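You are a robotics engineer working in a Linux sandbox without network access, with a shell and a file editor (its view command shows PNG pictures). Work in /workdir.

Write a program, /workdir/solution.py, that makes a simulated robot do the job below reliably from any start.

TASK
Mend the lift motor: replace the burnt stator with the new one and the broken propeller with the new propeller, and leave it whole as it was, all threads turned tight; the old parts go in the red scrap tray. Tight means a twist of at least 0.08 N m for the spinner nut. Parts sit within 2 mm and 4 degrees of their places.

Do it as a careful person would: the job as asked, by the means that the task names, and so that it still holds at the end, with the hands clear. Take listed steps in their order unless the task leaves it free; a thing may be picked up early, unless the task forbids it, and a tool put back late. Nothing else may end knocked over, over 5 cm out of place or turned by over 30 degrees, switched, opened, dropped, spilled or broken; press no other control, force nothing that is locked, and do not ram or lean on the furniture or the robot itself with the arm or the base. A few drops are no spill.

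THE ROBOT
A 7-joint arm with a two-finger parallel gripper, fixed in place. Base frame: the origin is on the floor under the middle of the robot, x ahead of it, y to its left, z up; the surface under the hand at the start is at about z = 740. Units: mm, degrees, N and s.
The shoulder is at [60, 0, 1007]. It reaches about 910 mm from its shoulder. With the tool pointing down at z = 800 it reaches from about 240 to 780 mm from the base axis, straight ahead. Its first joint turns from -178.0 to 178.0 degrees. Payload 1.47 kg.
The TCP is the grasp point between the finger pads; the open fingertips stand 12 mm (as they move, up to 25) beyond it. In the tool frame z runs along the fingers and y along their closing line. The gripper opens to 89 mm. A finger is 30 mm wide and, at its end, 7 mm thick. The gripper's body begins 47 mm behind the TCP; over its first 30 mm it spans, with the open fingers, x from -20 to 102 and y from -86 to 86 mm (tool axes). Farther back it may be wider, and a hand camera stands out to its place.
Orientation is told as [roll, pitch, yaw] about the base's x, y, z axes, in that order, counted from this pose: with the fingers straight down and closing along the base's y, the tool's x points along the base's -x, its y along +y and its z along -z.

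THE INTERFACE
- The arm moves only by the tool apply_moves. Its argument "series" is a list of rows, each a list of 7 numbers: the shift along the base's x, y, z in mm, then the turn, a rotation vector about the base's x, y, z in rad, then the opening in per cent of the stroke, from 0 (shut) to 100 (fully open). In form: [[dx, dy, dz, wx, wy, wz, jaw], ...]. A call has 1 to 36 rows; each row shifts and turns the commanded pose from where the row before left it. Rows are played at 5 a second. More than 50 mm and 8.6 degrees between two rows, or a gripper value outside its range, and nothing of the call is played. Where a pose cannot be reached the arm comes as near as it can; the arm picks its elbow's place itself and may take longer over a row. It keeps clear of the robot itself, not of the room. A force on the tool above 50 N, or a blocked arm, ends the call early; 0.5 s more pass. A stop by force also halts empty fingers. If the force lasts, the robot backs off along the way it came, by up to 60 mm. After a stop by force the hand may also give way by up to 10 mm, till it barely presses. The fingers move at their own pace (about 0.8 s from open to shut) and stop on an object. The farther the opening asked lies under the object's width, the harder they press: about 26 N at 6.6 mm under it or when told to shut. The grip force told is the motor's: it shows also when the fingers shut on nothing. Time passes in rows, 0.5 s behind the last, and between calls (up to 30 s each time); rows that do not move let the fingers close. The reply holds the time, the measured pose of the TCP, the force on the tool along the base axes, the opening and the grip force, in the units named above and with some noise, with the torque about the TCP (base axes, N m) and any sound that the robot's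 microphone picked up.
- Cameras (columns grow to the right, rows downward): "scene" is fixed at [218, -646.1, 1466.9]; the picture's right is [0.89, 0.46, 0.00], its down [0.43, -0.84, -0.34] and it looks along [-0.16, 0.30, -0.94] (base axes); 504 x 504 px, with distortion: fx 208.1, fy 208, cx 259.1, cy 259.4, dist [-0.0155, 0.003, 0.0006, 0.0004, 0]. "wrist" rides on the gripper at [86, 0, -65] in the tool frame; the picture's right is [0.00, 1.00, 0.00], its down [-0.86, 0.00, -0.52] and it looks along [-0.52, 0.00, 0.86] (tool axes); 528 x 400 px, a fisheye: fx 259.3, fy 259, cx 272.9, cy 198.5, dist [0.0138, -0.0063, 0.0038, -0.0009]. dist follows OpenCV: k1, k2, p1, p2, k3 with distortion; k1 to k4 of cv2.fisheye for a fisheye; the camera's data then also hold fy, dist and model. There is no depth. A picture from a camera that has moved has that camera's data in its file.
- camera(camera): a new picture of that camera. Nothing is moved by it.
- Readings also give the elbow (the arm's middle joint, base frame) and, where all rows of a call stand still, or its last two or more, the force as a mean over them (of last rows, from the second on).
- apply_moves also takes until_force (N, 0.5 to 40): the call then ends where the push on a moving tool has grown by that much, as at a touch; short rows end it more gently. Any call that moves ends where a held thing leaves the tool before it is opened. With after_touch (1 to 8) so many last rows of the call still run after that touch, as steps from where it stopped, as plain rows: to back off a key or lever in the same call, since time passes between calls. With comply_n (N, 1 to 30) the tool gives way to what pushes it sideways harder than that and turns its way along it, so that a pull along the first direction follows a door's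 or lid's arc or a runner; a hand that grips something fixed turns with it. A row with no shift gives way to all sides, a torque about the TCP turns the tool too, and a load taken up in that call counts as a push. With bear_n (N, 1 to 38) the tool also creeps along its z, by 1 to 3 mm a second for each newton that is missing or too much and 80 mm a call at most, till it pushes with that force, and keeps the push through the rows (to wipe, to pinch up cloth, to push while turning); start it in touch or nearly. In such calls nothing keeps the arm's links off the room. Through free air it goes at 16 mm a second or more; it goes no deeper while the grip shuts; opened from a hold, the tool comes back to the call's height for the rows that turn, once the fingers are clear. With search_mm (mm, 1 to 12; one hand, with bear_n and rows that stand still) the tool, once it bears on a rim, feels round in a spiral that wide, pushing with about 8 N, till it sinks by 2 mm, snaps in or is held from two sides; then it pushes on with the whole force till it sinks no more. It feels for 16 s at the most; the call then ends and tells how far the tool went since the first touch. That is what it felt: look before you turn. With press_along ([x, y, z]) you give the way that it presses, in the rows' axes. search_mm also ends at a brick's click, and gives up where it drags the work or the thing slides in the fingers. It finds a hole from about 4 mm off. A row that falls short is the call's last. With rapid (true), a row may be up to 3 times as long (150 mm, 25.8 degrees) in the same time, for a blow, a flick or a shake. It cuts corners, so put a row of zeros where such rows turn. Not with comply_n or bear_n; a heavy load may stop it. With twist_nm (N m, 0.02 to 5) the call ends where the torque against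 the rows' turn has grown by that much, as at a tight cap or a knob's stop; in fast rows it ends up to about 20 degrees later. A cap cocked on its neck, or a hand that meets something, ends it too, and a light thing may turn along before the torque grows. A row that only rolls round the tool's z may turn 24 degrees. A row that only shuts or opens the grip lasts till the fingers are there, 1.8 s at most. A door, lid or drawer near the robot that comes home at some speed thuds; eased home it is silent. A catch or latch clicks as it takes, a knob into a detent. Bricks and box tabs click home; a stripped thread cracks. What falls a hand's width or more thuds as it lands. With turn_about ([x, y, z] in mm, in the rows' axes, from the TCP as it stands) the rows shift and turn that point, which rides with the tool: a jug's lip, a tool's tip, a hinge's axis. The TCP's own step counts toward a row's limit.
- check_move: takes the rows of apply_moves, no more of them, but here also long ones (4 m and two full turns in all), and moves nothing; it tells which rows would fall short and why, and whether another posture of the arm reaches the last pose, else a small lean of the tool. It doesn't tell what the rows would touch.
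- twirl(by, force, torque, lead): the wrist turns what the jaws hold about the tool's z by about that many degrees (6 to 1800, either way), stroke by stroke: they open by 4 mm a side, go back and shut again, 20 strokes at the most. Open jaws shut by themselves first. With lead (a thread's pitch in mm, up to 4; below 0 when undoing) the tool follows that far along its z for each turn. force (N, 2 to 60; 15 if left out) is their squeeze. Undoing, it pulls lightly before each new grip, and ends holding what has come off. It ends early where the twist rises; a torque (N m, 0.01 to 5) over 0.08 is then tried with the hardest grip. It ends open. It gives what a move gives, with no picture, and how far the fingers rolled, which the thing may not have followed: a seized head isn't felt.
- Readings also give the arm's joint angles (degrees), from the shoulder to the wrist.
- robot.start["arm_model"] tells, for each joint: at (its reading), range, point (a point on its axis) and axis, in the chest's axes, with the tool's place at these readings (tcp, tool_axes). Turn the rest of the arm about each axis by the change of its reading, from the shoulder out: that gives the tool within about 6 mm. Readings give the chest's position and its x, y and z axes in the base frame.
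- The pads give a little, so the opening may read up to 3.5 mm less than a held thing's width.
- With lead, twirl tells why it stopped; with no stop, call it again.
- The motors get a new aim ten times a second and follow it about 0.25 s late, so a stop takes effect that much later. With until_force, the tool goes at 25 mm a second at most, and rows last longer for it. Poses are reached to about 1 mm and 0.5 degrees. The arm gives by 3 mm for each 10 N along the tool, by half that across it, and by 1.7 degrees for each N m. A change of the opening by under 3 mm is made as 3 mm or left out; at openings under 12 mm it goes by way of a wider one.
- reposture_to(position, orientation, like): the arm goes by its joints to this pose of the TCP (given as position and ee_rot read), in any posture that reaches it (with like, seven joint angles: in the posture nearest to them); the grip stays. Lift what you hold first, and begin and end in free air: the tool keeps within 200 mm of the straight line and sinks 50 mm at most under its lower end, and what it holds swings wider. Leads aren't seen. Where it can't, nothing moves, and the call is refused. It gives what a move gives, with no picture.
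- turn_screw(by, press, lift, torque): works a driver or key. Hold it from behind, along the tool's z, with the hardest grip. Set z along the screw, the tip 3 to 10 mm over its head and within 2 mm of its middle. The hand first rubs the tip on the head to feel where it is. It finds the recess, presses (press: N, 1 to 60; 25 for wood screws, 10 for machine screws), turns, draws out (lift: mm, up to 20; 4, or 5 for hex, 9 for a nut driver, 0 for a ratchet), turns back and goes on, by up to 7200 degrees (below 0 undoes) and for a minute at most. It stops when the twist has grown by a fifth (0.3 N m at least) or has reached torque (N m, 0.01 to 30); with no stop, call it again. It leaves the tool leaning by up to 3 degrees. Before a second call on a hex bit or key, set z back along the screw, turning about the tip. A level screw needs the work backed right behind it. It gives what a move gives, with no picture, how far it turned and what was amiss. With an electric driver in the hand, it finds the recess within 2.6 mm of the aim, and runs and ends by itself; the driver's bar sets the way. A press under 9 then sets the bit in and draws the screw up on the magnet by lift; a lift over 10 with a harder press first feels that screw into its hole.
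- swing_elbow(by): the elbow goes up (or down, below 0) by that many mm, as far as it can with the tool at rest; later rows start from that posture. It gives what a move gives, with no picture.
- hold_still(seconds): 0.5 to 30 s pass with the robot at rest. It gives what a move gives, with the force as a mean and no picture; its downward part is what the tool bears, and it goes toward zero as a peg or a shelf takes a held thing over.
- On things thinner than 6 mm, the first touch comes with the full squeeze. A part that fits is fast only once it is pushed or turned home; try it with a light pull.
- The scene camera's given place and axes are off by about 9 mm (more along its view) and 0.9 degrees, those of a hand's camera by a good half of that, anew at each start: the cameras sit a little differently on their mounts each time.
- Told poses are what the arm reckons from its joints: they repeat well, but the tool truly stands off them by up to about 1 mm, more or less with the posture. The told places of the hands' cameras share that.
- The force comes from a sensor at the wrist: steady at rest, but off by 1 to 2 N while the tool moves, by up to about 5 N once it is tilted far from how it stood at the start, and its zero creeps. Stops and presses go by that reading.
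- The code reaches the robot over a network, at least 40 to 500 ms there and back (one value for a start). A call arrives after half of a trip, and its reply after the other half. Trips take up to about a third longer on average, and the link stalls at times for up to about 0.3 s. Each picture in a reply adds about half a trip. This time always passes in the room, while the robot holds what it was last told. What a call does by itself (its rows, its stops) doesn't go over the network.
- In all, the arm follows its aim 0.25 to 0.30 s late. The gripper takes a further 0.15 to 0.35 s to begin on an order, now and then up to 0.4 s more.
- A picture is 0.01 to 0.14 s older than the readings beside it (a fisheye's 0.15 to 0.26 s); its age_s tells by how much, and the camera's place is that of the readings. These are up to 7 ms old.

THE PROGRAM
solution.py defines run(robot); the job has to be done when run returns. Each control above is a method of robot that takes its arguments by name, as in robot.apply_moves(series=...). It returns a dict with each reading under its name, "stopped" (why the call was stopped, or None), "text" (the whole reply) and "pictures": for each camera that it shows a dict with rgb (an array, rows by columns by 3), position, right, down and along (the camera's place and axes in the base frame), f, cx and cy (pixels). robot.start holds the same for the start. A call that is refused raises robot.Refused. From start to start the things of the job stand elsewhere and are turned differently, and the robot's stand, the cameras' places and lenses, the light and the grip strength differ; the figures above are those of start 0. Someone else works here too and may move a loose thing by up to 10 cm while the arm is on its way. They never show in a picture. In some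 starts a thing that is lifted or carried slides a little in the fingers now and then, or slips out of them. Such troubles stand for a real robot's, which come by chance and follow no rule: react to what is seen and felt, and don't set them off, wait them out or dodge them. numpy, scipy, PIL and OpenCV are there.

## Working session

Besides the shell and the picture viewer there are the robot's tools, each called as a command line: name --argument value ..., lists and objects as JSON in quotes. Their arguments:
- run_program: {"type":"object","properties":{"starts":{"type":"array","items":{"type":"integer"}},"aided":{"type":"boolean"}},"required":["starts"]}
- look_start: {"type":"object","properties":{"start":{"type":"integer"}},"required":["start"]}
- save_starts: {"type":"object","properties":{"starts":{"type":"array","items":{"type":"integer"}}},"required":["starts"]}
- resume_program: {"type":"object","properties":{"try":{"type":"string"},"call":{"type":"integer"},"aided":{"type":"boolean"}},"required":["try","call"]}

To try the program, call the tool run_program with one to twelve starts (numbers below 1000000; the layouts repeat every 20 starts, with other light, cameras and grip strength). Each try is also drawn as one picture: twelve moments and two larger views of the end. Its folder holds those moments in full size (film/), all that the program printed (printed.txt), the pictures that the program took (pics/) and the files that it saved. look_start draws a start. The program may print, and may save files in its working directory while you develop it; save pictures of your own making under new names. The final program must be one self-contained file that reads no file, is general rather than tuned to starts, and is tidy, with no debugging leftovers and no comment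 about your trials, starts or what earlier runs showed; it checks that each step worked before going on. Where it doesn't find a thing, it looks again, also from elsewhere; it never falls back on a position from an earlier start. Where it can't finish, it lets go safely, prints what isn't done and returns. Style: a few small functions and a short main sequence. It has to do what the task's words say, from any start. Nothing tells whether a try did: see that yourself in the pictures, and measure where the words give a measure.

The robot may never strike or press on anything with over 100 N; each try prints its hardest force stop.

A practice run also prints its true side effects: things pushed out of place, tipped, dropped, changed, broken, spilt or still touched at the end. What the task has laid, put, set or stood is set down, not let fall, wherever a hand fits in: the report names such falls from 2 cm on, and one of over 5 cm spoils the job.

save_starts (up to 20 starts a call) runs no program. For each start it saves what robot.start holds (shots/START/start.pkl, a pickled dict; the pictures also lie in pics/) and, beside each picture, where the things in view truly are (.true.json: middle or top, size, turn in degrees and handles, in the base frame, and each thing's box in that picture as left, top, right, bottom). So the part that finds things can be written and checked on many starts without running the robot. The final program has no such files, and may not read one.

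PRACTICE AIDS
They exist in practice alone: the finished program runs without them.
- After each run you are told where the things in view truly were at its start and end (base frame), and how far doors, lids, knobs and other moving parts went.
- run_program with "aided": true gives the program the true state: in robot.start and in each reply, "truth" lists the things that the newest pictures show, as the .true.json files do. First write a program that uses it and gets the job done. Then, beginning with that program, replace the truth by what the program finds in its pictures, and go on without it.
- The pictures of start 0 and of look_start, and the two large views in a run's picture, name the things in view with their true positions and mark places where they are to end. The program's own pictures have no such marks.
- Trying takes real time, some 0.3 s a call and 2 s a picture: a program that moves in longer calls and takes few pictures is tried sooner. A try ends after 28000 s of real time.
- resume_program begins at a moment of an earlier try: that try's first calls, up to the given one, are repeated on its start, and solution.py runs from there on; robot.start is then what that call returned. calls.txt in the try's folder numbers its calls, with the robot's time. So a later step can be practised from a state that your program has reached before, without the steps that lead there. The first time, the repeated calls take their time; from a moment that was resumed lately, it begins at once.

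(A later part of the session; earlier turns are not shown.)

```bash
cd /workdir; cp dev/sol.py dev/sol_v7.py; cp dev/sol.py solution.py; python3 -m py_compile solution.py && rm -rf __pycache__; grep -n "truth\|open(\|INJECT\|pickle" solution.py; wc -l solution.py
```

```text
1232 solution.py
```

run_program --starts '[20,21,22,23,24,25,26,27,28,29]' --aided false

```text
start 20: the program ran to its end; ended at 588 s after 227 calls; force stops 0; side effects: none; picture: runs/037_start20/film.png
truly, at the start (base frame, mm): new stator middle [469.0, -579.0, 756.0], turned -46.0 degrees; new propeller middle [539.0, -433.0, 766.0], turned 135.0 degrees; propeller collar middle [365.0, -542.0, 816.0], turned -135.0 degrees; motor bell middle [365.0, -542.0, 802.0], turned -135.0 degrees; spinner nut middle [365.0, -542.0, 833.0], turned -135.0 degrees; burnt stator middle [365.0, -542.0, 785.0], turned -135.0 degrees; broken propeller middle [375.0, -530.0, 806.0], turned -127.0 degrees; lift scrap top [243.0, -714.0, 753.0], turned -135.0 degrees; motor test block middle [365.0, -542.0, 771.0], turned -135.0 degrees; blue project board middle [390.0, -567.0, 756.0], turned -135.0 degrees
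truly, at the end (base frame, mm): new stator middle [366.0, -543.0, 785.0], turned -45.0 degrees; new propeller middle [365.0, -542.0, 806.0], turned -127.0 degrees; propeller collar middle [365.0, -542.0, 816.0], turned -134.0 degrees; motor bell middle [365.0, -543.0, 802.0], turned -134.0 degrees; spinner nut middle [365.0, -543.0, 833.0], turned 100.0 degrees; burnt stator middle [186.0, -692.0, 760.0], turned -135.0 degrees; broken propeller middle [258.0, -707.0, 758.0], turned 135.0 degrees; lift scrap top [243.0, -714.0, 753.0], turned -135.0 degrees; motor test block middle [365.0, -543.0, 771.0], turned -135.0 degrees; blue project board middle [390.0, -567.0, 756.0], turned -135.0 degrees; red scrap tray middle [243.0, -714.0, 761.0], turned -135.0 degrees; lift motor leaflet middle [587.0, -751.0, 873.0], turned -134.0 degrees
The motor is mended.

start 21: the program ran to its end; ended at 506 s after 229 calls; force stops 1, the hardest at 50 N; side effects: none; picture: runs/037_start21/film.png
truly, at the start (base frame, mm): new stator middle [444.0, -176.0, 747.0], turned 34.0 degrees; new propeller middle [645.0, -256.0, 766.0], turned 135.0 degrees; propeller collar middle [472.0, -366.0, 816.0], turned -135.0 degrees; motor bell middle [472.0, -366.0, 802.0], turned -135.0 degrees; spinner nut middle [472.0, -366.0, 833.0], turned -135.0 degrees; burnt stator middle [472.0, -366.0, 785.0], turned -135.0 degrees; broken propeller middle [481.0, -354.0, 806.0], turned -127.0 degrees; lift scrap top [349.0, -537.0, 753.0], turned -135.0 degrees; motor test block middle [472.0, -366.0, 771.0], turned -135.0 degrees; red scrap tray middle [349.0, -537.0, 761.0], turned -135.0 degrees; blue project board middle [496.0, -390.0, 756.0], turned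 -135.0 degrees
truly, at the end (base frame, mm): new stator middle [472.0, -366.0, 785.0], turned 43.0 degrees; new propeller middle [471.0, -365.0, 806.0], turned -127.0 degrees; propeller collar middle [471.0, -366.0, 816.0], turned -134.0 degrees; motor bell middle [471.0, -366.0, 802.0], turned -137.0 degrees; spinner nut middle [471.0, -366.0, 833.0], turned 99.0 degrees; burnt stator middle [294.0, -516.0, 760.0], turned -133.0 degrees; broken propeller middle [366.0, -533.0, 758.0], turned 134.0 degrees; lift scrap top [349.0, -538.0, 753.0], turned -135.0 degrees; motor test block middle [471.0, -366.0, 771.0], turned -135.0 degrees; blue project board middle [496.0, -391.0, 756.0], turned -135.0 degrees; red scrap tray middle [349.0, -538.0, 761.0], turned -135.0 degrees; lift motor leaflet middle [661.0, -584.0, 873.0], turned -136.0 degrees
The motor is mended.

start 22: the program ran to its end; ended at 692 s after 259 calls; force stops 0; side effects: none; picture: runs/037_start22/film.png
truly, at the start (base frame, mm): new stator middle [415.0, -418.0, 753.0], turned -131.0 degrees; new propeller middle [609.0, -433.0, 766.0], turned 135.0 degrees; propeller collar middle [436.0, -542.0, 816.0], turned -135.0 degrees; motor bell middle [436.0, -542.0, 802.0], turned -135.0 degrees; spinner nut middle [436.0, -542.0, 833.0], turned -135.0 degrees; burnt stator middle [436.0, -542.0, 785.0], turned -135.0 degrees; broken propeller middle [445.0, -530.0, 806.0], turned -127.0 degrees; lift scrap top [314.0, -714.0, 753.0], turned -135.0 degrees; motor test block middle [436.0, -542.0, 771.0], turned -135.0 degrees; blue project board middle [461.0, -567.0, 756.0], turned -135.0 degrees; blue club t-shirt middle [791.0, -259.0, 779.0], its own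 corners (two of the hem, then the upper outer ends) [[851.0, -205.0, 746.0], [810.0, -272.0, 745.0], [709.0, -201.0, 745.0], [885.0, -268.0, 747.0]], the middle of its top edge [688.0, -287.0, 746.0], 17% lying open; shirt tub middle [790.0, -246.0, 782.0], turned 135.0 degrees
truly, at the end (base frame, mm): new stator middle [436.0, -543.0, 785.0], turned -105.0 degrees; new propeller middle [436.0, -543.0, 806.0], turned -127.0 degrees; propeller collar middle [436.0, -543.0, 816.0], turned -135.0 degrees; motor bell middle [436.0, -543.0, 802.0], turned -133.0 degrees; spinner nut middle [436.0, -543.0, 833.0], turned 90.0 degrees; burnt stator middle [257.0, -690.0, 760.0], turned -134.0 degrees; broken propeller middle [329.0, -707.0, 758.0], turned 135.0 degrees; lift scrap top [314.0, -715.0, 753.0], turned -135.0 degrees; motor test block middle [436.0, -543.0, 771.0], turned -135.0 degrees; blue project board middle [461.0, -567.0, 756.0], turned -135.0 degrees; red scrap tray middle [314.0, -715.0, 761.0], turned -135.0 degrees; lift motor leaflet middle [637.0, -764.0, 873.0], turned -128.0 degrees
The motor is mended.

start 23: the program ran to its end; ended at 690 s after 277 calls; force stops 0; side effects: none; picture: runs/037_start23/film.png
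truly, at the start (base frame, mm): new stator middle [668.0, -381.0, 754.0], turned -16.0 degrees; new propeller middle [574.0, -398.0, 766.0], turned 135.0 degrees; propeller collar middle [401.0, -507.0, 816.0], turned -135.0 degrees; motor bell middle [401.0, -507.0, 802.0], turned -135.0 degrees; spinner nut middle [401.0, -507.0, 833.0], turned -135.0 degrees; burnt stator middle [401.0, -507.0, 785.0], turned -135.0 degrees; broken propeller middle [410.0, -495.0, 806.0], turned -127.0 degrees; lift scrap top [278.0, -679.0, 753.0], turned -135.0 degrees; red scrap tray middle [278.0, -679.0, 761.0], turned -135.0 degrees; motor test block middle [401.0, -507.0, 771.0], turned -135.0 degrees; blue project board middle [426.0, -532.0, 756.0], turned -135.0 degrees
truly, at the end (base frame, mm): new stator middle [400.0, -508.0, 785.0], turned 164.0 degrees; new propeller middle [401.0, -507.0, 806.0], turned -127.0 degrees; propeller collar middle [400.0, -507.0, 816.0], turned -135.0 degrees; motor bell middle [401.0, -507.0, 802.0], turned -135.0 degrees; spinner nut middle [401.0, -507.0, 833.0], turned 101.0 degrees; burnt stator middle [225.0, -654.0, 760.0], turned -135.0 degrees; broken propeller middle [284.0, -644.0, 758.0], turned 135.0 degrees; lift scrap top [278.0, -679.0, 753.0], turned -135.0 degrees; motor test block middle [401.0, -507.0, 771.0], turned -135.0 degrees; blue project board middle [425.0, -532.0, 756.0], turned -135.0 degrees; red scrap tray middle [278.0, -679.0, 761.0], turned -135.0 degrees; lift motor leaflet middle [608.0, -716.0, 873.0], turned -139.0 degrees
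Setback: the new propeller does not come up
The motor is mended.

start 24: the program ran to its end; ended at 634 s after 280 calls; force stops 0; side effects: none; picture: runs/037_start24/film.png
truly, at the start (base frame, mm): new stator middle [702.0, 112.0, 756.0], turned -50.0 degrees; new propeller middle [637.0, 175.0, 766.0], turned -180.0 degrees; propeller collar middle [592.0, -25.0, 816.0], turned -90.0 degrees; motor bell middle [592.0, -25.0, 802.0], turned -90.0 degrees; spinner nut middle [592.0, -25.0, 833.0], turned -90.0 degrees; burnt stator middle [592.0, -25.0, 785.0], turned -90.0 degrees; broken propeller middle [590.0, -10.0, 806.0], turned -82.0 degrees; lift scrap top [627.0, -233.0, 753.0], turned -90.0 degrees; red scrap tray middle [627.0, -233.0, 761.0], turned -90.0 degrees; motor test block middle [592.0, -25.0, 771.0], turned -90.0 degrees; blue project board middle [627.0, -25.0, 756.0], turned -90.0 degrees; landing pad middle [608.0, -463.0, 764.0], its own corners [[616.0, -469.0, 741.0], [533.0, -375.0, 750.0], [596.0, -412.0, 830.0], [711.0, -577.0, 741.0]], 19% lying open
truly, at the end (base frame, mm): new stator middle [592.0, -25.0, 785.0], turned -61.0 degrees; new propeller middle [592.0, -24.0, 806.0], turned -81.0 degrees; propeller collar middle [592.0, -25.0, 816.0], turned -90.0 degrees; motor bell middle [592.0, -25.0, 802.0], turned -90.0 degrees; spinner nut middle [592.0, -25.0, 833.0], turned 154.0 degrees; burnt stator middle [572.0, -256.0, 760.0], turned -90.0 degrees; broken propeller middle [634.0, -215.0, 758.0], turned 180.0 degrees; lift scrap top [627.0, -233.0, 753.0], turned -90.0 degrees; motor test block middle [592.0, -25.0, 771.0], turned -90.0 degrees; blue project board middle [627.0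, -25.0, 756.0], turned -90.0 degrees; red scrap tray middle [627.0, -233.0, 761.0], turned -90.0 degrees; lift motor leaflet middle [895.0, -42.0, 873.0], turned -94.0 degrees
Setback: stopped in row 6: the held thing left the tool; the commanded pose is now the measured one
Setback: the new stator is not where it should be
The motor is mended.

start 25: the program ran to its end; ended at 512 s after 231 calls; force stops 0; side effects: none; picture: runs/037_start25/film.png
truly, at the start (base frame, mm): new stator middle [408.0, -334.0, 747.0], turned -80.0 degrees; new propeller middle [645.0, -398.0, 766.0], turned 135.0 degrees; propeller collar middle [472.0, -507.0, 816.0], turned -135.0 degrees; motor bell middle [472.0, -507.0, 802.0], turned -135.0 degrees; spinner nut middle [472.0, -507.0, 833.0], turned -135.0 degrees; burnt stator middle [472.0, -507.0, 785.0], turned -135.0 degrees; broken propeller middle [481.0, -495.0, 806.0], turned -127.0 degrees; lift scrap top [349.0, -679.0, 753.0], turned -135.0 degrees; motor test block middle [472.0, -507.0, 771.0], turned -135.0 degrees; blue project board middle [496.0, -532.0, 756.0], turned -135.0 degrees
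truly, at the end (base frame, mm): new stator middle [472.0, -508.0, 785.0], turned -74.0 degrees; new propeller middle [472.0, -508.0, 806.0], turned -130.0 degrees; propeller collar middle [472.0, -508.0, 816.0], turned -156.0 degrees; motor bell middle [472.0, -507.0, 802.0], turned -130.0 degrees; spinner nut middle [472.0, -507.0, 833.0], turned 110.0 degrees; burnt stator middle [295.0, -658.0, 760.0], turned -135.0 degrees; broken propeller middle [367.0, -673.0, 758.0], turned 136.0 degrees; lift scrap top [349.0, -679.0, 753.0], turned -135.0 degrees; motor test block middle [472.0, -507.0, 771.0], turned -135.0 degrees; blue project board middle [497.0, -532.0, 756.0], turned -135.0 degrees; red scrap tray middle [349.0, -679.0, 761.0], turned -135.0 degrees; lift motor leaflet middle [680.0, -704.0, 873.0], turned -135.0 degrees
The motor is mended.

start 26: the program ran to its end; ended at 526 s after 219 calls; force stops 0; side effects: none; picture: runs/037_start26/film.png
truly, at the start (base frame, mm): new stator middle [611.0, -386.0, 756.0], turned -90.0 degrees; new propeller middle [609.0, -291.0, 766.0], turned 135.0 degrees; propeller collar middle [436.0, -401.0, 816.0], turned -135.0 degrees; motor bell middle [436.0, -401.0, 802.0], turned -135.0 degrees; spinner nut middle [436.0, -401.0, 833.0], turned -135.0 degrees; burnt stator middle [436.0, -401.0, 785.0], turned -135.0 degrees; broken propeller middle [445.0, -389.0, 806.0], turned -127.0 degrees; lift scrap top [314.0, -573.0, 753.0], turned -135.0 degrees; motor test block middle [436.0, -401.0, 771.0], turned -135.0 degrees; blue club t-shirt middle [791.0, -118.0, 779.0], its own corners (two of the hem, then the upper outer ends) [[851.0, -64.0, 746.0], [810.0, -130.0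, 745.0], [709.0, -60.0, 745.0], [885.0, -126.0, 747.0]], the middle of its top edge [688.0, -145.0, 746.0], 17% lying open; blue project board middle [461.0, -426.0, 756.0], turned -135.0 degrees; shirt tub middle [790.0, -104.0, 782.0], turned 135.0 degrees
truly, at the end (base frame, mm): new stator middle [436.0, -401.0, 785.0], turned -77.0 degrees; new propeller middle [436.0, -401.0, 806.0], turned -127.0 degrees; propeller collar middle [436.0, -401.0, 816.0], turned -135.0 degrees; motor bell middle [436.0, -401.0, 802.0], turned -135.0 degrees; spinner nut middle [436.0, -401.0, 833.0], turned 110.0 degrees; burnt stator middle [257.0, -552.0, 760.0], turned -133.0 degrees; broken propeller middle [329.0, -567.0, 758.0], turned 136.0 degrees; lift scrap top [314.0, -573.0, 753.0], turned -135.0 degrees; motor test block middle [436.0, -401.0, 771.0], turned -135.0 degrees; blue project board middle [461.0, -426.0, 756.0], turned -135.0 degrees; red scrap tray middle [314.0, -573.0, 761.0], turned -135.0 degrees; lift motor leaflet middle [656.0, -599.0, 873.0], turned -137.0 degrees
The motor is mended.

start 27: the program ran to its end; ended at 596 s after 235 calls; force stops 1, the hardest at 50 N; side effects: none; picture: runs/037_start27/film.png
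truly, at the start (base frame, mm): new stator middle [646.0, -316.0, 756.0], turned -31.0 degrees; new propeller middle [574.0, -327.0, 766.0], turned 135.0 degrees; propeller collar middle [401.0, -436.0, 816.0], turned -135.0 degrees; motor bell middle [401.0, -436.0, 802.0], turned -135.0 degrees; spinner nut middle [401.0, -436.0, 833.0], turned -135.0 degrees; burnt stator middle [401.0, -436.0, 785.0], turned -135.0 degrees; broken propeller middle [410.0, -424.0, 806.0], turned -127.0 degrees; lift scrap top [278.0, -608.0, 753.0], turned -135.0 degrees; motor test block middle [401.0, -436.0, 771.0], turned -135.0 degrees; blue project board middle [426.0, -461.0, 756.0], turned -135.0 degrees; blue club t-shirt middle [755.0, -153.0, 779.0], its own corners (two of the hem, then the upper outer ends) [[816.0, -99.0, 746.0], [775.0, -166.0, 745.0], [674.0, -95.0, 745.0], [850.0, -162.0, 747.0]], the middle of its top edge [653.0, -181.0, 746.0], 17% lying open; shirt tub middle [754.0, -139.0, 782.0], turned 135.0 degrees
truly, at the end (base frame, mm): new stator middle [401.0, -437.0, 785.0], turned 134.0 degrees; new propeller middle [401.0, -437.0, 806.0], turned -127.0 degrees; propeller collar middle [401.0, -437.0, 816.0], turned -134.0 degrees; motor bell middle [401.0, -437.0, 802.0], turned -134.0 degrees; spinner nut middle [401.0, -437.0, 833.0], turned 110.0 degrees; burnt stator middle [223.0, -586.0, 760.0], turned -131.0 degrees; broken propeller middle [295.0, -603.0, 758.0], turned 134.0 degrees; lift scrap top [279.0, -608.0, 753.0], turned -135.0 degrees; motor test block middle [401.0, -437.0, 771.0], turned -135.0 degrees; blue project board middle [426.0, -461.0, 756.0], turned -135.0 degrees; red scrap tray middle [279.0, -608.0, 761.0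], turned -135.0 degrees; lift motor leaflet middle [597.0, -654.0, 873.0], turned -134.0 degrees
The motor is mended.

start 28: the program ran to its end; ended at 557 s after 222 calls; force stops 0; side effects: none; picture: runs/037_start28/film.png
truly, at the start (base frame, mm): new stator middle [503.0, -347.0, 756.0], turned -9.0 degrees; new propeller middle [716.0, -327.0, 766.0], turned 135.0 degrees; propeller collar middle [542.0, -436.0, 816.0], turned -135.0 degrees; motor bell middle [542.0, -436.0, 802.0], turned -135.0 degrees; spinner nut middle [542.0, -436.0, 833.0], turned -135.0 degrees; broken propeller middle [551.0, -424.0, 806.0], turned -127.0 degrees; lift scrap top [420.0, -608.0, 753.0], turned -135.0 degrees; red scrap tray middle [420.0, -608.0, 761.0], turned -135.0 degrees; motor test block middle [542.0, -436.0, 771.0], turned -135.0 degrees; blue project board middle [567.0, -461.0, 756.0], turned -135.0 degrees; landing pad middle [243.0, -757.0, 764.0], its own corners [[245.0, -767.0, 741.0], [253.0, -642.0, 750.0], [271.0, -712.0, 830.0], [236.0, -911.0, 741.0]], 19% lying open
truly, at the end (base frame, mm): new stator middle [542.0, -436.0, 785.0], turned -15.0 degrees; new propeller middle [542.0, -436.0, 806.0], turned -126.0 degrees; propeller collar middle [542.0, -437.0, 816.0], turned -135.0 degrees; motor bell middle [542.0, -437.0, 802.0], turned -134.0 degrees; spinner nut middle [542.0, -437.0, 833.0], turned 99.0 degrees; burnt stator middle [364.0, -585.0, 760.0], turned -135.0 degrees; broken propeller middle [435.0, -601.0, 758.0], turned 135.0 degrees; lift scrap top [420.0, -608.0, 753.0], turned -135.0 degrees; motor test block middle [542.0, -437.0, 771.0], turned -135.0 degrees; blue project board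 middle [567.0, -461.0, 756.0], turned -135.0 degrees; red scrap tray middle [420.0, -608.0, 761.0], turned -135.0 degrees; lift motor leaflet middle [747.0, -650.0, 873.0], turned -138.0 degrees
The motor is mended.

start 29: the program ran to its end; ended at 589 s after 262 calls; force stops 0; side effects: none; picture: runs/037_start29/film.png
truly, at the start (base frame, mm): new stator middle [573.0, -430.0, 756.0], turned 70.0 degrees; new propeller middle [610.0, -291.0, 766.0], turned 135.0 degrees; propeller collar middle [436.0, -401.0, 816.0], turned -135.0 degrees; motor bell middle [436.0, -401.0, 802.0], turned -135.0 degrees; spinner nut middle [436.0, -401.0, 833.0], turned -135.0 degrees; burnt stator middle [436.0, -401.0, 785.0], turned -135.0 degrees; broken propeller middle [445.0, -389.0, 806.0], turned -127.0 degrees; lift scrap top [314.0, -573.0, 753.0], turned -135.0 degrees; motor test block middle [436.0, -401.0, 771.0], turned -135.0 degrees; blue project board middle [461.0, -426.0, 756.0], turned -135.0 degrees; red scrap tray middle [314.0, -573.0, 761.0], turned -135.0 degrees
truly, at the end (base frame, mm): new stator middle [436.0, -401.0, 785.0], turned 79.0 degrees; new propeller middle [436.0, -401.0, 806.0], turned -128.0 degrees; propeller collar middle [436.0, -402.0, 816.0], turned -158.0 degrees; motor bell middle [436.0, -401.0, 802.0], turned -133.0 degrees; spinner nut middle [436.0, -401.0, 833.0], turned 93.0 degrees; burnt stator middle [257.0, -551.0, 760.0], turned -135.0 degrees; broken propeller middle [330.0, -567.0, 758.0], turned 135.0 degrees; lift scrap top [314.0, -573.0, 753.0], turned -135.0 degrees; motor test block middle [436.0, -401.0, 771.0], turned -135.0 degrees; blue project board middle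 [461.0, -426.0, 756.0], turned -135.0 degrees; red scrap tray middle [314.0, -573.0, 761.0], turned -135.0 degrees; lift motor leaflet middle [631.0, -615.0, 873.0], turned -130.0 degrees
Setback: stopped in row 14: the held thing left the tool; the commanded pose is now the measured one
Setback: stopped in row 3: the held thing left the tool; the commanded pose is now the measured one
The motor is mended.
```

```bash
cd /workdir; cmp solution.py dev/sol.py && echo same; ls runs | tail -15; ls runs/037_start23 runs/037_start24
```

```text
same
034_start120
034_start124
035_start120
035_start128
036_start128
037_start20
037_start21
037_start22
037_start23
037_start24
037_start25
037_start26
037_start27
037_start28
037_start29
runs/037_start23:
calls.txt
film
film.png
pics
printed.txt
solution.py

runs/037_start24:
calls.txt
film
film.png
pics
printed.txt
solution.py
```

View /workdir/runs/037_start23/film.png

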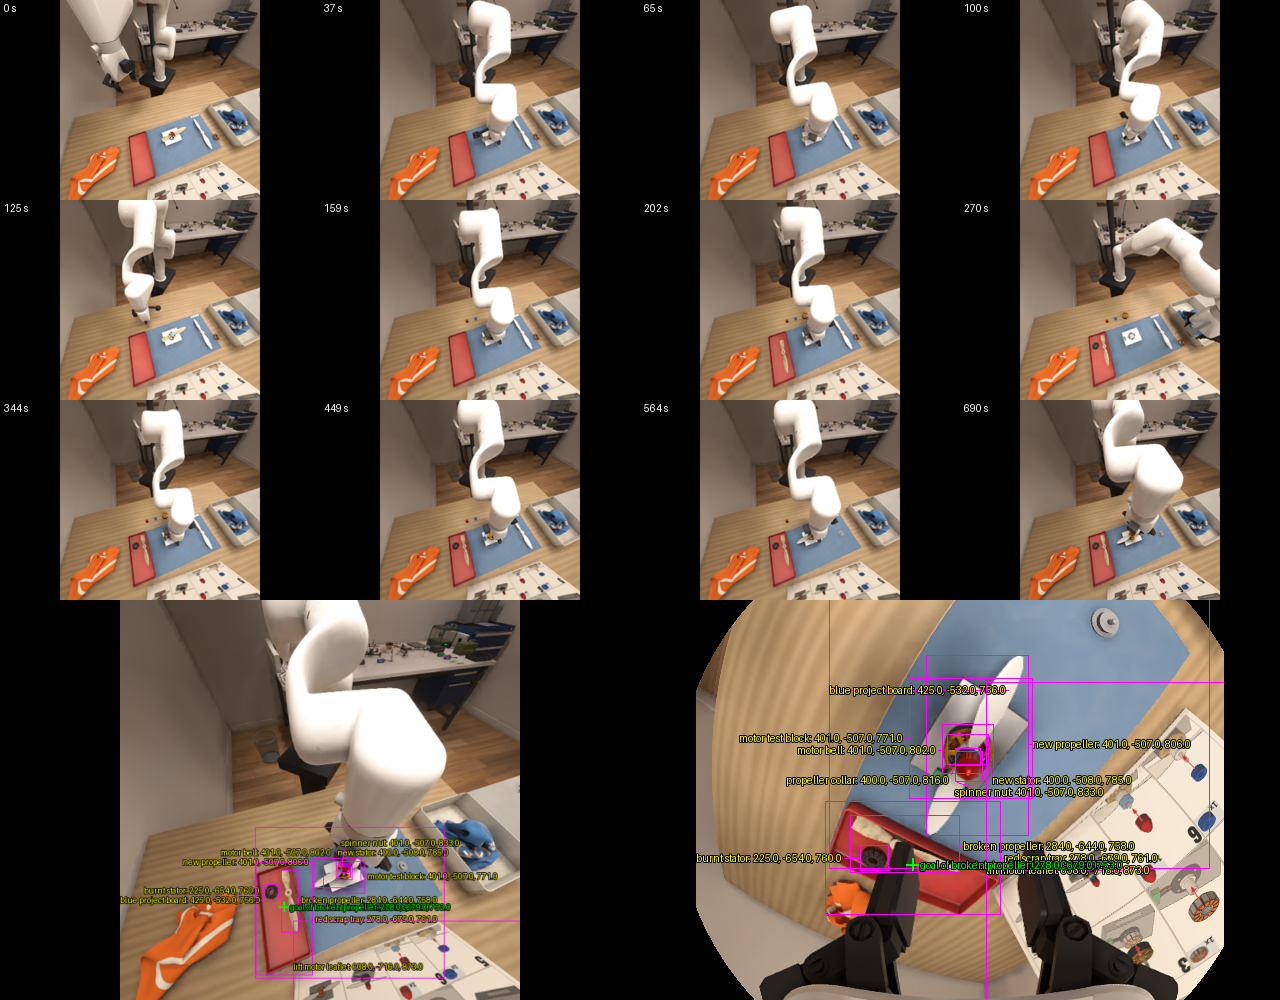

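View /workdir/runs/037_start24/film.png

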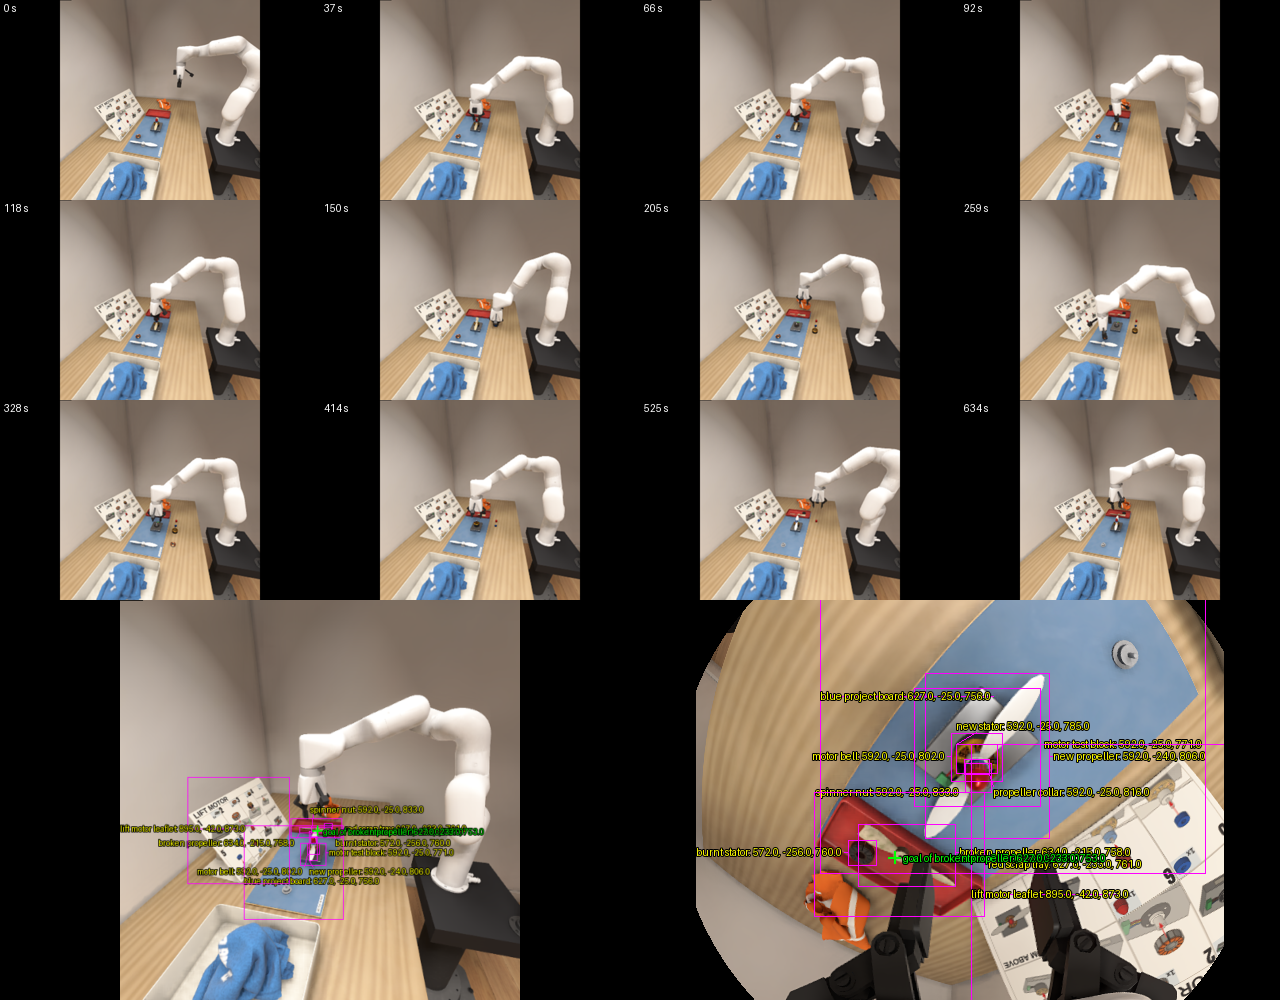

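```bash
cd /workdir; for s in 20 21 22 23 24 25 26 27 28 29; do echo "== $s"; cat runs/037_start$s/printed.txt | head -20; done
```

```text
== 20
The motor is mended.
== 21
The motor is mended.
== 22
The motor is mended.
== 23
Setback: the new propeller does not come up
The motor is mended.
== 24
Setback: stopped in row 6: the held thing left the tool; the commanded pose is now the measured one
Setback: the new stator is not where it should be
The motor is mended.
== 25
The motor is mended.
== 26
The motor is mended.
== 27
The motor is mended.
== 28
The motor is mended.
== 29
Setback: stopped in row 14: the held thing left the tool; the commanded pose is now the measured one
Setback: stopped in row 3: the held thing left the tool; the commanded pose is now the measured one
The motor is mended.
```

run_program --starts '[30,31,32,33,34,35,36,37,38,39]' --aided false

```text
start 30: the program ran to its end; ended at 524 s after 228 calls; force stops 0; side effects: none; picture: runs/038_start30/film.png
truly, at the start (base frame, mm): new stator middle [387.0, -473.0, 756.0], turned 126.0 degrees; new propeller middle [574.0, -468.0, 766.0], turned 135.0 degrees; propeller collar middle [401.0, -578.0, 816.0], turned -135.0 degrees; motor bell middle [401.0, -578.0, 802.0], turned -135.0 degrees; spinner nut middle [401.0, -578.0, 833.0], turned -135.0 degrees; burnt stator middle [401.0, -578.0, 785.0], turned -135.0 degrees; broken propeller middle [410.0, -566.0, 806.0], turned -127.0 degrees; lift scrap top [278.0, -750.0, 753.0], turned -135.0 degrees; blue club t-shirt middle [755.0, -294.0, 779.0], its own corners (two of the hem, then the upper outer ends) [[816.0, -241.0, 746.0], [775.0, -307.0, 745.0], [674.0, -236.0, 745.0], [850.0, -303.0, 747.0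]], the middle of its top edge [653.0, -322.0, 746.0], 17% lying open; shirt tub middle [754.0, -281.0, 782.0], turned 135.0 degrees
truly, at the end (base frame, mm): new stator middle [401.0, -578.0, 785.0], turned 136.0 degrees; new propeller middle [401.0, -578.0, 806.0], turned -128.0 degrees; propeller collar middle [400.0, -578.0, 816.0], turned -135.0 degrees; motor bell middle [401.0, -578.0, 802.0], turned -131.0 degrees; spinner nut middle [401.0, -578.0, 833.0], turned 98.0 degrees; burnt stator middle [222.0, -723.0, 760.0], turned -135.0 degrees; broken propeller middle [294.0, -740.0, 758.0], turned 134.0 degrees; lift scrap top [278.0, -749.0, 753.0], turned -135.0 degrees; motor test block middle [401.0, -578.0, 771.0], turned -135.0 degrees; blue project board middle [426.0, -602.0, 756.0], turned -135.0 degrees; red scrap tray middle [278.0, -749.0, 761.0], turned -135.0 degrees; lift motor leaflet middle [606.0, -786.0, 873.0], turned -135.0 degrees
The motor is mended.

start 31: the program ran to its end; ended at 642 s after 265 calls; force stops 0; side effects: none; picture: runs/038_start31/film.png
truly, at the start (base frame, mm): new stator middle [642.0, -281.0, 754.0], turned -1.0 degrees; new propeller middle [609.0, -362.0, 766.0], turned 135.0 degrees; propeller collar middle [436.0, -472.0, 816.0], turned -135.0 degrees; motor bell middle [436.0, -472.0, 802.0], turned -135.0 degrees; spinner nut middle [436.0, -472.0, 833.0], turned -135.0 degrees; burnt stator middle [436.0, -472.0, 785.0], turned -135.0 degrees; broken propeller middle [445.0, -460.0, 806.0], turned -127.0 degrees; lift scrap top [314.0, -644.0, 753.0], turned -135.0 degrees; motor test block middle [436.0, -472.0, 771.0], turned -135.0 degrees; blue project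 board middle [461.0, -496.0, 756.0], turned -135.0 degrees; red scrap tray middle [314.0, -644.0, 761.0], turned -135.0 degrees
truly, at the end (base frame, mm): new stator middle [436.0, -472.0, 785.0], turned -165.0 degrees; new propeller middle [436.0, -472.0, 806.0], turned -127.0 degrees; propeller collar middle [436.0, -472.0, 816.0], turned -136.0 degrees; motor bell middle [436.0, -472.0, 802.0], turned -133.0 degrees; spinner nut middle [436.0, -472.0, 833.0], turned 105.0 degrees; burnt stator middle [259.0, -621.0, 760.0], turned -135.0 degrees; broken propeller middle [331.0, -639.0, 758.0], turned 133.0 degrees; lift scrap top [314.0, -644.0, 753.0], turned -135.0 degrees; motor test block middle [436.0, -472.0, 771.0], turned -135.0 degrees; blue project board middle [461.0, -497.0, 756.0], turned -135.0 degrees; red scrap tray middle [314.0, -644.0, 761.0], turned -135.0 degrees; lift motor leaflet middle [649.0, -654.0, 873.0], turned -137.0 degrees
The motor is mended.

start 32: the program ran to its end; ended at 627 s after 251 calls; force stops 0; side effects: none; picture: runs/038_start32/film.png
truly, at the start (base frame, mm): new stator middle [542.0, -526.0, 756.0], turned 119.0 degrees; new propeller middle [609.0, -362.0, 766.0], turned 135.0 degrees; propeller collar middle [436.0, -472.0, 816.0], turned -135.0 degrees; motor bell middle [436.0, -472.0, 802.0], turned -135.0 degrees; spinner nut middle [436.0, -472.0, 833.0], turned -135.0 degrees; burnt stator middle [436.0, -472.0, 785.0], turned -135.0 degrees; broken propeller middle [445.0, -460.0, 806.0], turned -127.0 degrees; lift scrap top [314.0, -644.0, 753.0], turned -135.0 degrees; motor test block middle [436.0, -472.0, 771.0], turned -135.0 degrees; blue project board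 middle [461.0, -496.0, 756.0], turned -135.0 degrees
truly, at the end (base frame, mm): new stator middle [436.0, -472.0, 785.0], turned 107.0 degrees; new propeller middle [437.0, -472.0, 806.0], turned -127.0 degrees; propeller collar middle [436.0, -473.0, 816.0], turned -139.0 degrees; motor bell middle [436.0, -472.0, 802.0], turned -133.0 degrees; spinner nut middle [436.0, -472.0, 833.0], turned 106.0 degrees; burnt stator middle [258.0, -623.0, 760.0], turned -135.0 degrees; broken propeller middle [331.0, -637.0, 758.0], turned 135.0 degrees; lift scrap top [314.0, -644.0, 753.0], turned -135.0 degrees; motor test block middle [436.0, -472.0, 771.0], turned -135.0 degrees; blue project board middle [461.0, -497.0, 756.0], turned -135.0 degrees; red scrap tray middle [314.0, -644.0, 761.0], turned -135.0 degrees; lift motor leaflet middle [637.0, -704.0, 873.0], turned -126.0 degrees
Setback: stopped in row 1: the held thing left the tool; the commanded pose is now the measured one
Setback: the collar is not in the fingers
The motor is mended.

start 33: the program ran to its end; ended at 606 s after 271 calls; force stops 0; side effects: none; picture: runs/038_start33/film.png
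truly, at the start (base frame, mm): new stator middle [572.0, -296.0, 756.0], turned -16.0 degrees; new propeller middle [716.0, -327.0, 766.0], turned 135.0 degrees; propeller collar middle [542.0, -436.0, 816.0], turned -135.0 degrees; motor bell middle [542.0, -436.0, 802.0], turned -135.0 degrees; spinner nut middle [542.0, -436.0, 833.0], turned -135.0 degrees; burnt stator middle [542.0, -436.0, 785.0], turned -135.0 degrees; broken propeller middle [551.0, -424.0, 806.0], turned -127.0 degrees; lift scrap top [420.0, -608.0, 753.0], turned -135.0 degrees
truly, at the end (base frame, mm): new stator middle [543.0, -436.0, 785.0], turned -16.0 degrees; new propeller middle [543.0, -436.0, 806.0], turned -128.0 degrees; propeller collar middle [543.0, -436.0, 816.0], turned -136.0 degrees; motor bell middle [543.0, -436.0, 802.0], turned -135.0 degrees; spinner nut middle [543.0, -436.0, 833.0], turned 96.0 degrees; burnt stator middle [366.0, -583.0, 760.0], turned -135.0 degrees; broken propeller middle [440.0, -600.0, 758.0], turned 138.0 degrees; lift scrap top [420.0, -608.0, 753.0], turned -135.0 degrees; motor test block middle [543.0, -436.0, 771.0], turned -135.0 degrees; blue project board middle [568.0, -461.0, 756.0], turned -135.0 degrees; red scrap tray middle [420.0, -608.0, 761.0], turned -135.0 degrees; lift motor leaflet middle [760.0, -617.0, 873.0], turned -135.0 degrees
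truly, parts that move: card spares box inner wall turns from 90 (shut) to 0 (open) degrees: 0 at the start, 0 to 0 on the way, 0 at the end; card spares box wall top turns from 90 (shut) to 0 (open) degrees: -0 at the start, -0 to -0 on the way, -0 at the end; card spares box left front ear turns from 90 (shut) to 0 (open) degrees: -0 at the start, -0 to -0 on the way, -0 at the end
Setback: the new propeller is not in the fingers
Setback: the spinner nut is not where it should be
The motor is mended.

start 34: the program ran to its end; ended at 640 s after 274 calls; force stops 0; side effects: none; picture: runs/038_start34/film.png
truly, at the start (base frame, mm): new stator middle [708.0, 238.0, 756.0], turned 151.0 degrees; new propeller middle [637.0, 175.0, 766.0], turned -180.0 degrees; propeller collar middle [592.0, -25.0, 816.0], turned -90.0 degrees; motor bell middle [592.0, -25.0, 802.0], turned -90.0 degrees; spinner nut middle [592.0, -25.0, 833.0], turned -90.0 degrees; broken propeller middle [590.0, -10.0, 806.0], turned -82.0 degrees; lift scrap top [627.0, -233.0, 753.0], turned -90.0 degrees; blue club t-shirt middle [642.0, 426.0, 779.0], its own corners (two of the hem, then the upper outer ends) [[646.0, 507.0, 746.0], [665.0, 431.0, 745.0], [543.0, 410.0, 745.0], [715.0, 487.0, 747.0]], the middle of its top edge [589.0, 334.0, 746.0], 17% lying open; shirt tub middle [632.0, 435.0, 782.0], turned -180.0 degrees; motor test block middle [592.0, -25.0, 771.0], turned -90.0 degrees; blue project board middle [627.0, -25.0, 756.0], turned -90.0 degrees
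truly, at the end (base frame, mm): new stator middle [592.0, -25.0, 785.0], turned -59.0 degrees; new propeller middle [592.0, -24.0, 806.0], turned -82.0 degrees; propeller collar middle [592.0, -25.0, 816.0], turned -90.0 degrees; motor bell middle [592.0, -25.0, 802.0], turned -88.0 degrees; spinner nut middle [592.0, -25.0, 833.0], turned 155.0 degrees; burnt stator middle [572.0, -258.0, 760.0], turned -90.0 degrees; broken propeller middle [634.0, -217.0, 758.0], turned -180.0 degrees; lift scrap top [627.0, -233.0, 753.0], turned -90.0 degrees; motor test block middle [592.0, -25.0, 771.0], turned -90.0 degrees; blue project board middle [627.0, -25.0, 756.0], turned -90.0 degrees; red scrap tray middle [627.0, -233.0, 761.0], turned -90.0 degrees; lift motor leaflet middle [878.0, -50.0, 873.0], turned -86.0 degrees
Setback: stopped in row 11: the held thing left the tool; the commanded pose is now the measured one
The motor is mended.

start 35: the program ran to its end; ended at 579 s after 246 calls; force stops 0; side effects: none; picture: runs/038_start35/film.png
truly, at the start (base frame, mm): new stator middle [481.0, -354.0, 753.0], turned 82.0 degrees; new propeller middle [716.0, -327.0, 766.0], turned 135.0 degrees; motor bell middle [542.0, -436.0, 802.0], turned -135.0 degrees; spinner nut middle [542.0, -436.0, 833.0], turned -135.0 degrees; burnt stator middle [542.0, -436.0, 785.0], turned -135.0 degrees; broken propeller middle [551.0, -424.0, 806.0], turned -127.0 degrees; lift scrap top [420.0, -608.0, 753.0], turned -135.0 degrees
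truly, at the end (base frame, mm): new stator middle [543.0, -437.0, 785.0], turned 166.0 degrees; new propeller middle [542.0, -437.0, 806.0], turned -126.0 degrees; propeller collar middle [542.0, -437.0, 816.0], turned -136.0 degrees; motor bell middle [542.0, -437.0, 802.0], turned -133.0 degrees; spinner nut middle [542.0, -437.0, 833.0], turned 98.0 degrees; burnt stator middle [366.0, -586.0, 760.0], turned -135.0 degrees; broken propeller middle [438.0, -603.0, 758.0], turned 135.0 degrees; lift scrap top [420.0, -609.0, 753.0], turned -135.0 degrees; motor test block middle [542.0, -437.0, 771.0], turned -135.0 degrees; blue project board middle [567.0, -461.0, 756.0], turned -135.0 degrees; red scrap tray middle [420.0, -609.0, 761.0], turned -135.0 degrees; lift motor leaflet middle [741.0, -655.0, 873.0], turned -138.0 degrees
The motor is mended.

start 36: the program ran to its end; ended at 519 s after 222 calls; force stops 0; side effects: none; picture: runs/038_start36/film.png
truly, at the start (base frame, mm): new stator middle [600.0, -480.0, 756.0], turned 137.0 degrees; new propeller middle [609.0, -362.0, 766.0], turned 135.0 degrees; propeller collar middle [436.0, -472.0, 816.0], turned -135.0 degrees; motor bell middle [436.0, -472.0, 802.0], turned -135.0 degrees; spinner nut middle [436.0, -472.0, 833.0], turned -135.0 degrees; broken propeller middle [445.0, -460.0, 806.0], turned -127.0 degrees; lift scrap top [314.0, -644.0, 753.0], turned -135.0 degrees; landing pad middle [137.0, -793.0, 764.0], its own corners [[139.0, -802.0, 741.0], [147.0, -677.0, 750.0], [165.0, -748.0, 830.0], [130.0, -946.0, 741.0]], 19% lying open; red scrap tray middle [314.0, -644.0, 761.0], turned -135.0 degrees
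truly, at the end (base frame, mm): new stator middle [436.0, -472.0, 785.0], turned 140.0 degrees; new propeller middle [437.0, -472.0, 806.0], turned -129.0 degrees; propeller collar middle [437.0, -473.0, 816.0], turned -135.0 degrees; motor bell middle [436.0, -472.0, 802.0], turned -133.0 degrees; spinner nut middle [436.0, -472.0, 833.0], turned 105.0 degrees; burnt stator middle [258.0, -621.0, 760.0], turned -136.0 degrees; broken propeller middle [331.0, -635.0, 758.0], turned 135.0 degrees; lift scrap top [314.0, -644.0, 753.0], turned -135.0 degrees; motor test block middle [436.0, -472.0, 771.0], turned -135.0 degrees; blue project board middle [461.0, -497.0, 756.0], turned -135.0 degrees; red scrap tray middle [314.0, -644.0, 761.0], turned -135.0 degrees; lift motor leaflet middle [629.0, -700.0, 873.0], turned -142.0 degrees
The motor is mended.

start 37: the program ran to its end; ended at 558 s after 229 calls; force stops 0; side effects: none; picture: runs/038_start37/film.png
truly, at the start (base frame, mm): new stator middle [601.0, -399.0, 756.0], turned 52.0 degrees; new propeller middle [645.0, -327.0, 766.0], turned 135.0 degrees; propeller collar middle [472.0, -436.0, 816.0], turned -135.0 degrees; motor bell middle [472.0, -436.0, 802.0], turned -135.0 degrees; spinner nut middle [472.0, -436.0, 833.0], turned -135.0 degrees; broken propeller middle [481.0, -424.0, 806.0], turned -127.0 degrees; lift scrap top [349.0, -608.0, 753.0], turned -135.0 degrees; red scrap tray middle [349.0, -608.0, 761.0], turned -135.0 degrees; motor test block middle [472.0, -436.0, 771.0], turned -135.0 degrees
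truly, at the end (base frame, mm): new stator middle [471.0, -437.0, 785.0], turned 44.0 degrees; new propeller middle [471.0, -436.0, 806.0], turned -127.0 degrees; propeller collar middle [472.0, -437.0, 816.0], turned -134.0 degrees; motor bell middle [471.0, -436.0, 802.0], turned -136.0 degrees; spinner nut middle [471.0, -436.0, 833.0], turned 109.0 degrees; burnt stator middle [292.0, -584.0, 760.0], turned -131.0 degrees; broken propeller middle [365.0, -601.0, 758.0], turned 133.0 degrees; lift scrap top [349.0, -608.0, 753.0], turned -135.0 degrees; motor test block middle [471.0, -436.0, 771.0], turned -135.0 degrees; blue project board middle [496.0, -461.0, 756.0], turned -135.0 degrees; red scrap tray middle [349.0, -608.0, 761.0], turned -135.0 degrees; lift motor leaflet middle [668.0, -666.0, 873.0], turned -127.0 degrees
The motor is mended.

start 38: the program ran to its end; ended at 517 s after 229 calls; force stops 0; side effects: none; picture: runs/038_start38/film.png
truly, at the start (base frame, mm): new stator middle [665.0, -398.0, 756.0], turned -159.0 degrees; new propeller middle [574.0, -398.0, 766.0], turned 135.0 degrees; propeller collar middle [401.0, -507.0, 816.0], turned -135.0 degrees; motor bell middle [401.0, -507.0, 802.0], turned -135.0 degrees; spinner nut middle [401.0, -507.0, 833.0], turned -135.0 degrees; burnt stator middle [401.0, -507.0, 785.0], turned -135.0 degrees; broken propeller middle [410.0, -495.0, 806.0], turned -127.0 degrees; lift scrap top [278.0, -679.0, 753.0], turned -135.0 degrees; blue club t-shirt middle [755.0, -224.0, 779.0], its own corners (two of the hem, then the upper outer ends) [[816.0, -170.0, 746.0], [775.0, -236.0, 745.0], [674.0, -166.0, 745.0], [850.0, -232.0, 747.0]], the middle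 of its top edge [653.0, -251.0, 746.0], 17% lying open; shirt tub middle [754.0, -210.0, 782.0], turned 135.0 degrees; motor test block middle [401.0, -507.0, 771.0], turned -135.0 degrees
truly, at the end (base frame, mm): new stator middle [401.0, -507.0, 785.0], turned -17.0 degrees; new propeller middle [402.0, -507.0, 806.0], turned -127.0 degrees; propeller collar middle [401.0, -508.0, 816.0], turned -135.0 degrees; motor bell middle [401.0, -507.0, 802.0], turned -135.0 degrees; spinner nut middle [401.0, -507.0, 833.0], turned 105.0 degrees; burnt stator middle [223.0, -656.0, 760.0], turned -135.0 degrees; broken propeller middle [297.0, -674.0, 758.0], turned 134.0 degrees; lift scrap top [279.0, -679.0, 753.0], turned -135.0 degrees; motor test block middle [401.0, -507.0, 771.0], turned -135.0 degrees; blue project board middle [426.0, -532.0, 756.0], turned -135.0 degrees; red scrap tray middle [279.0, -679.0, 761.0], turned -135.0 degrees; lift motor leaflet middle [616.0, -696.0, 873.0], turned -137.0 degrees
The motor is mended.

start 39: the program ran to its end; ended at 584 s after 229 calls; force stops 0; side effects: none; picture: runs/038_start39/film.png
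truly, at the start (base frame, mm): new stator middle [558.0, -496.0, 756.0], turned -77.0 degrees; new propeller middle [609.0, -433.0, 766.0], turned 135.0 degrees; propeller collar middle [436.0, -542.0, 816.0], turned -135.0 degrees; motor bell middle [436.0, -542.0, 802.0], turned -135.0 degrees; spinner nut middle [436.0, -542.0, 833.0], turned -135.0 degrees; burnt stator middle [436.0, -542.0, 785.0], turned -135.0 degrees; broken propeller middle [445.0, -530.0, 806.0], turned -127.0 degrees; lift scrap top [314.0, -714.0, 753.0], turned -135.0 degrees; blue club t-shirt middle [791.0, -259.0, 779.0], its own corners (two of the hem, then the upper outer ends) [[851.0, -205.0, 746.0], [810.0, -272.0, 745.0], [709.0, -201.0, 745.0], [885.0, -268.0, 747.0]], the middle of its top edge [688.0, -287.0, 746.0], 17% lying open; shirt tub middle [790.0, -246.0, 782.0], turned 135.0 degrees
truly, at the end (base frame, mm): new stator middle [436.0, -543.0, 785.0], turned -74.0 degrees; new propeller middle [436.0, -543.0, 806.0], turned -127.0 degrees; propeller collar middle [436.0, -542.0, 816.0], turned -135.0 degrees; motor bell middle [436.0, -543.0, 802.0], turned -134.0 degrees; spinner nut middle [436.0, -543.0, 833.0], turned 102.0 degrees; burnt stator middle [258.0, -692.0, 760.0], turned -137.0 degrees; broken propeller middle [330.0, -708.0, 758.0], turned 134.0 degrees; lift scrap top [314.0, -714.0, 753.0], turned -135.0 degrees; motor test block middle [436.0, -543.0, 771.0], turned -135.0 degrees; blue project board middle [461.0, -567.0, 756.0], turned -135.0 degrees; red scrap tray middle [314.0, -714.0, 761.0], turned -135.0 degrees; lift motor leaflet middle [642.0, -742.0, 873.0], turned -134.0 degrees
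The motor is mended.
```

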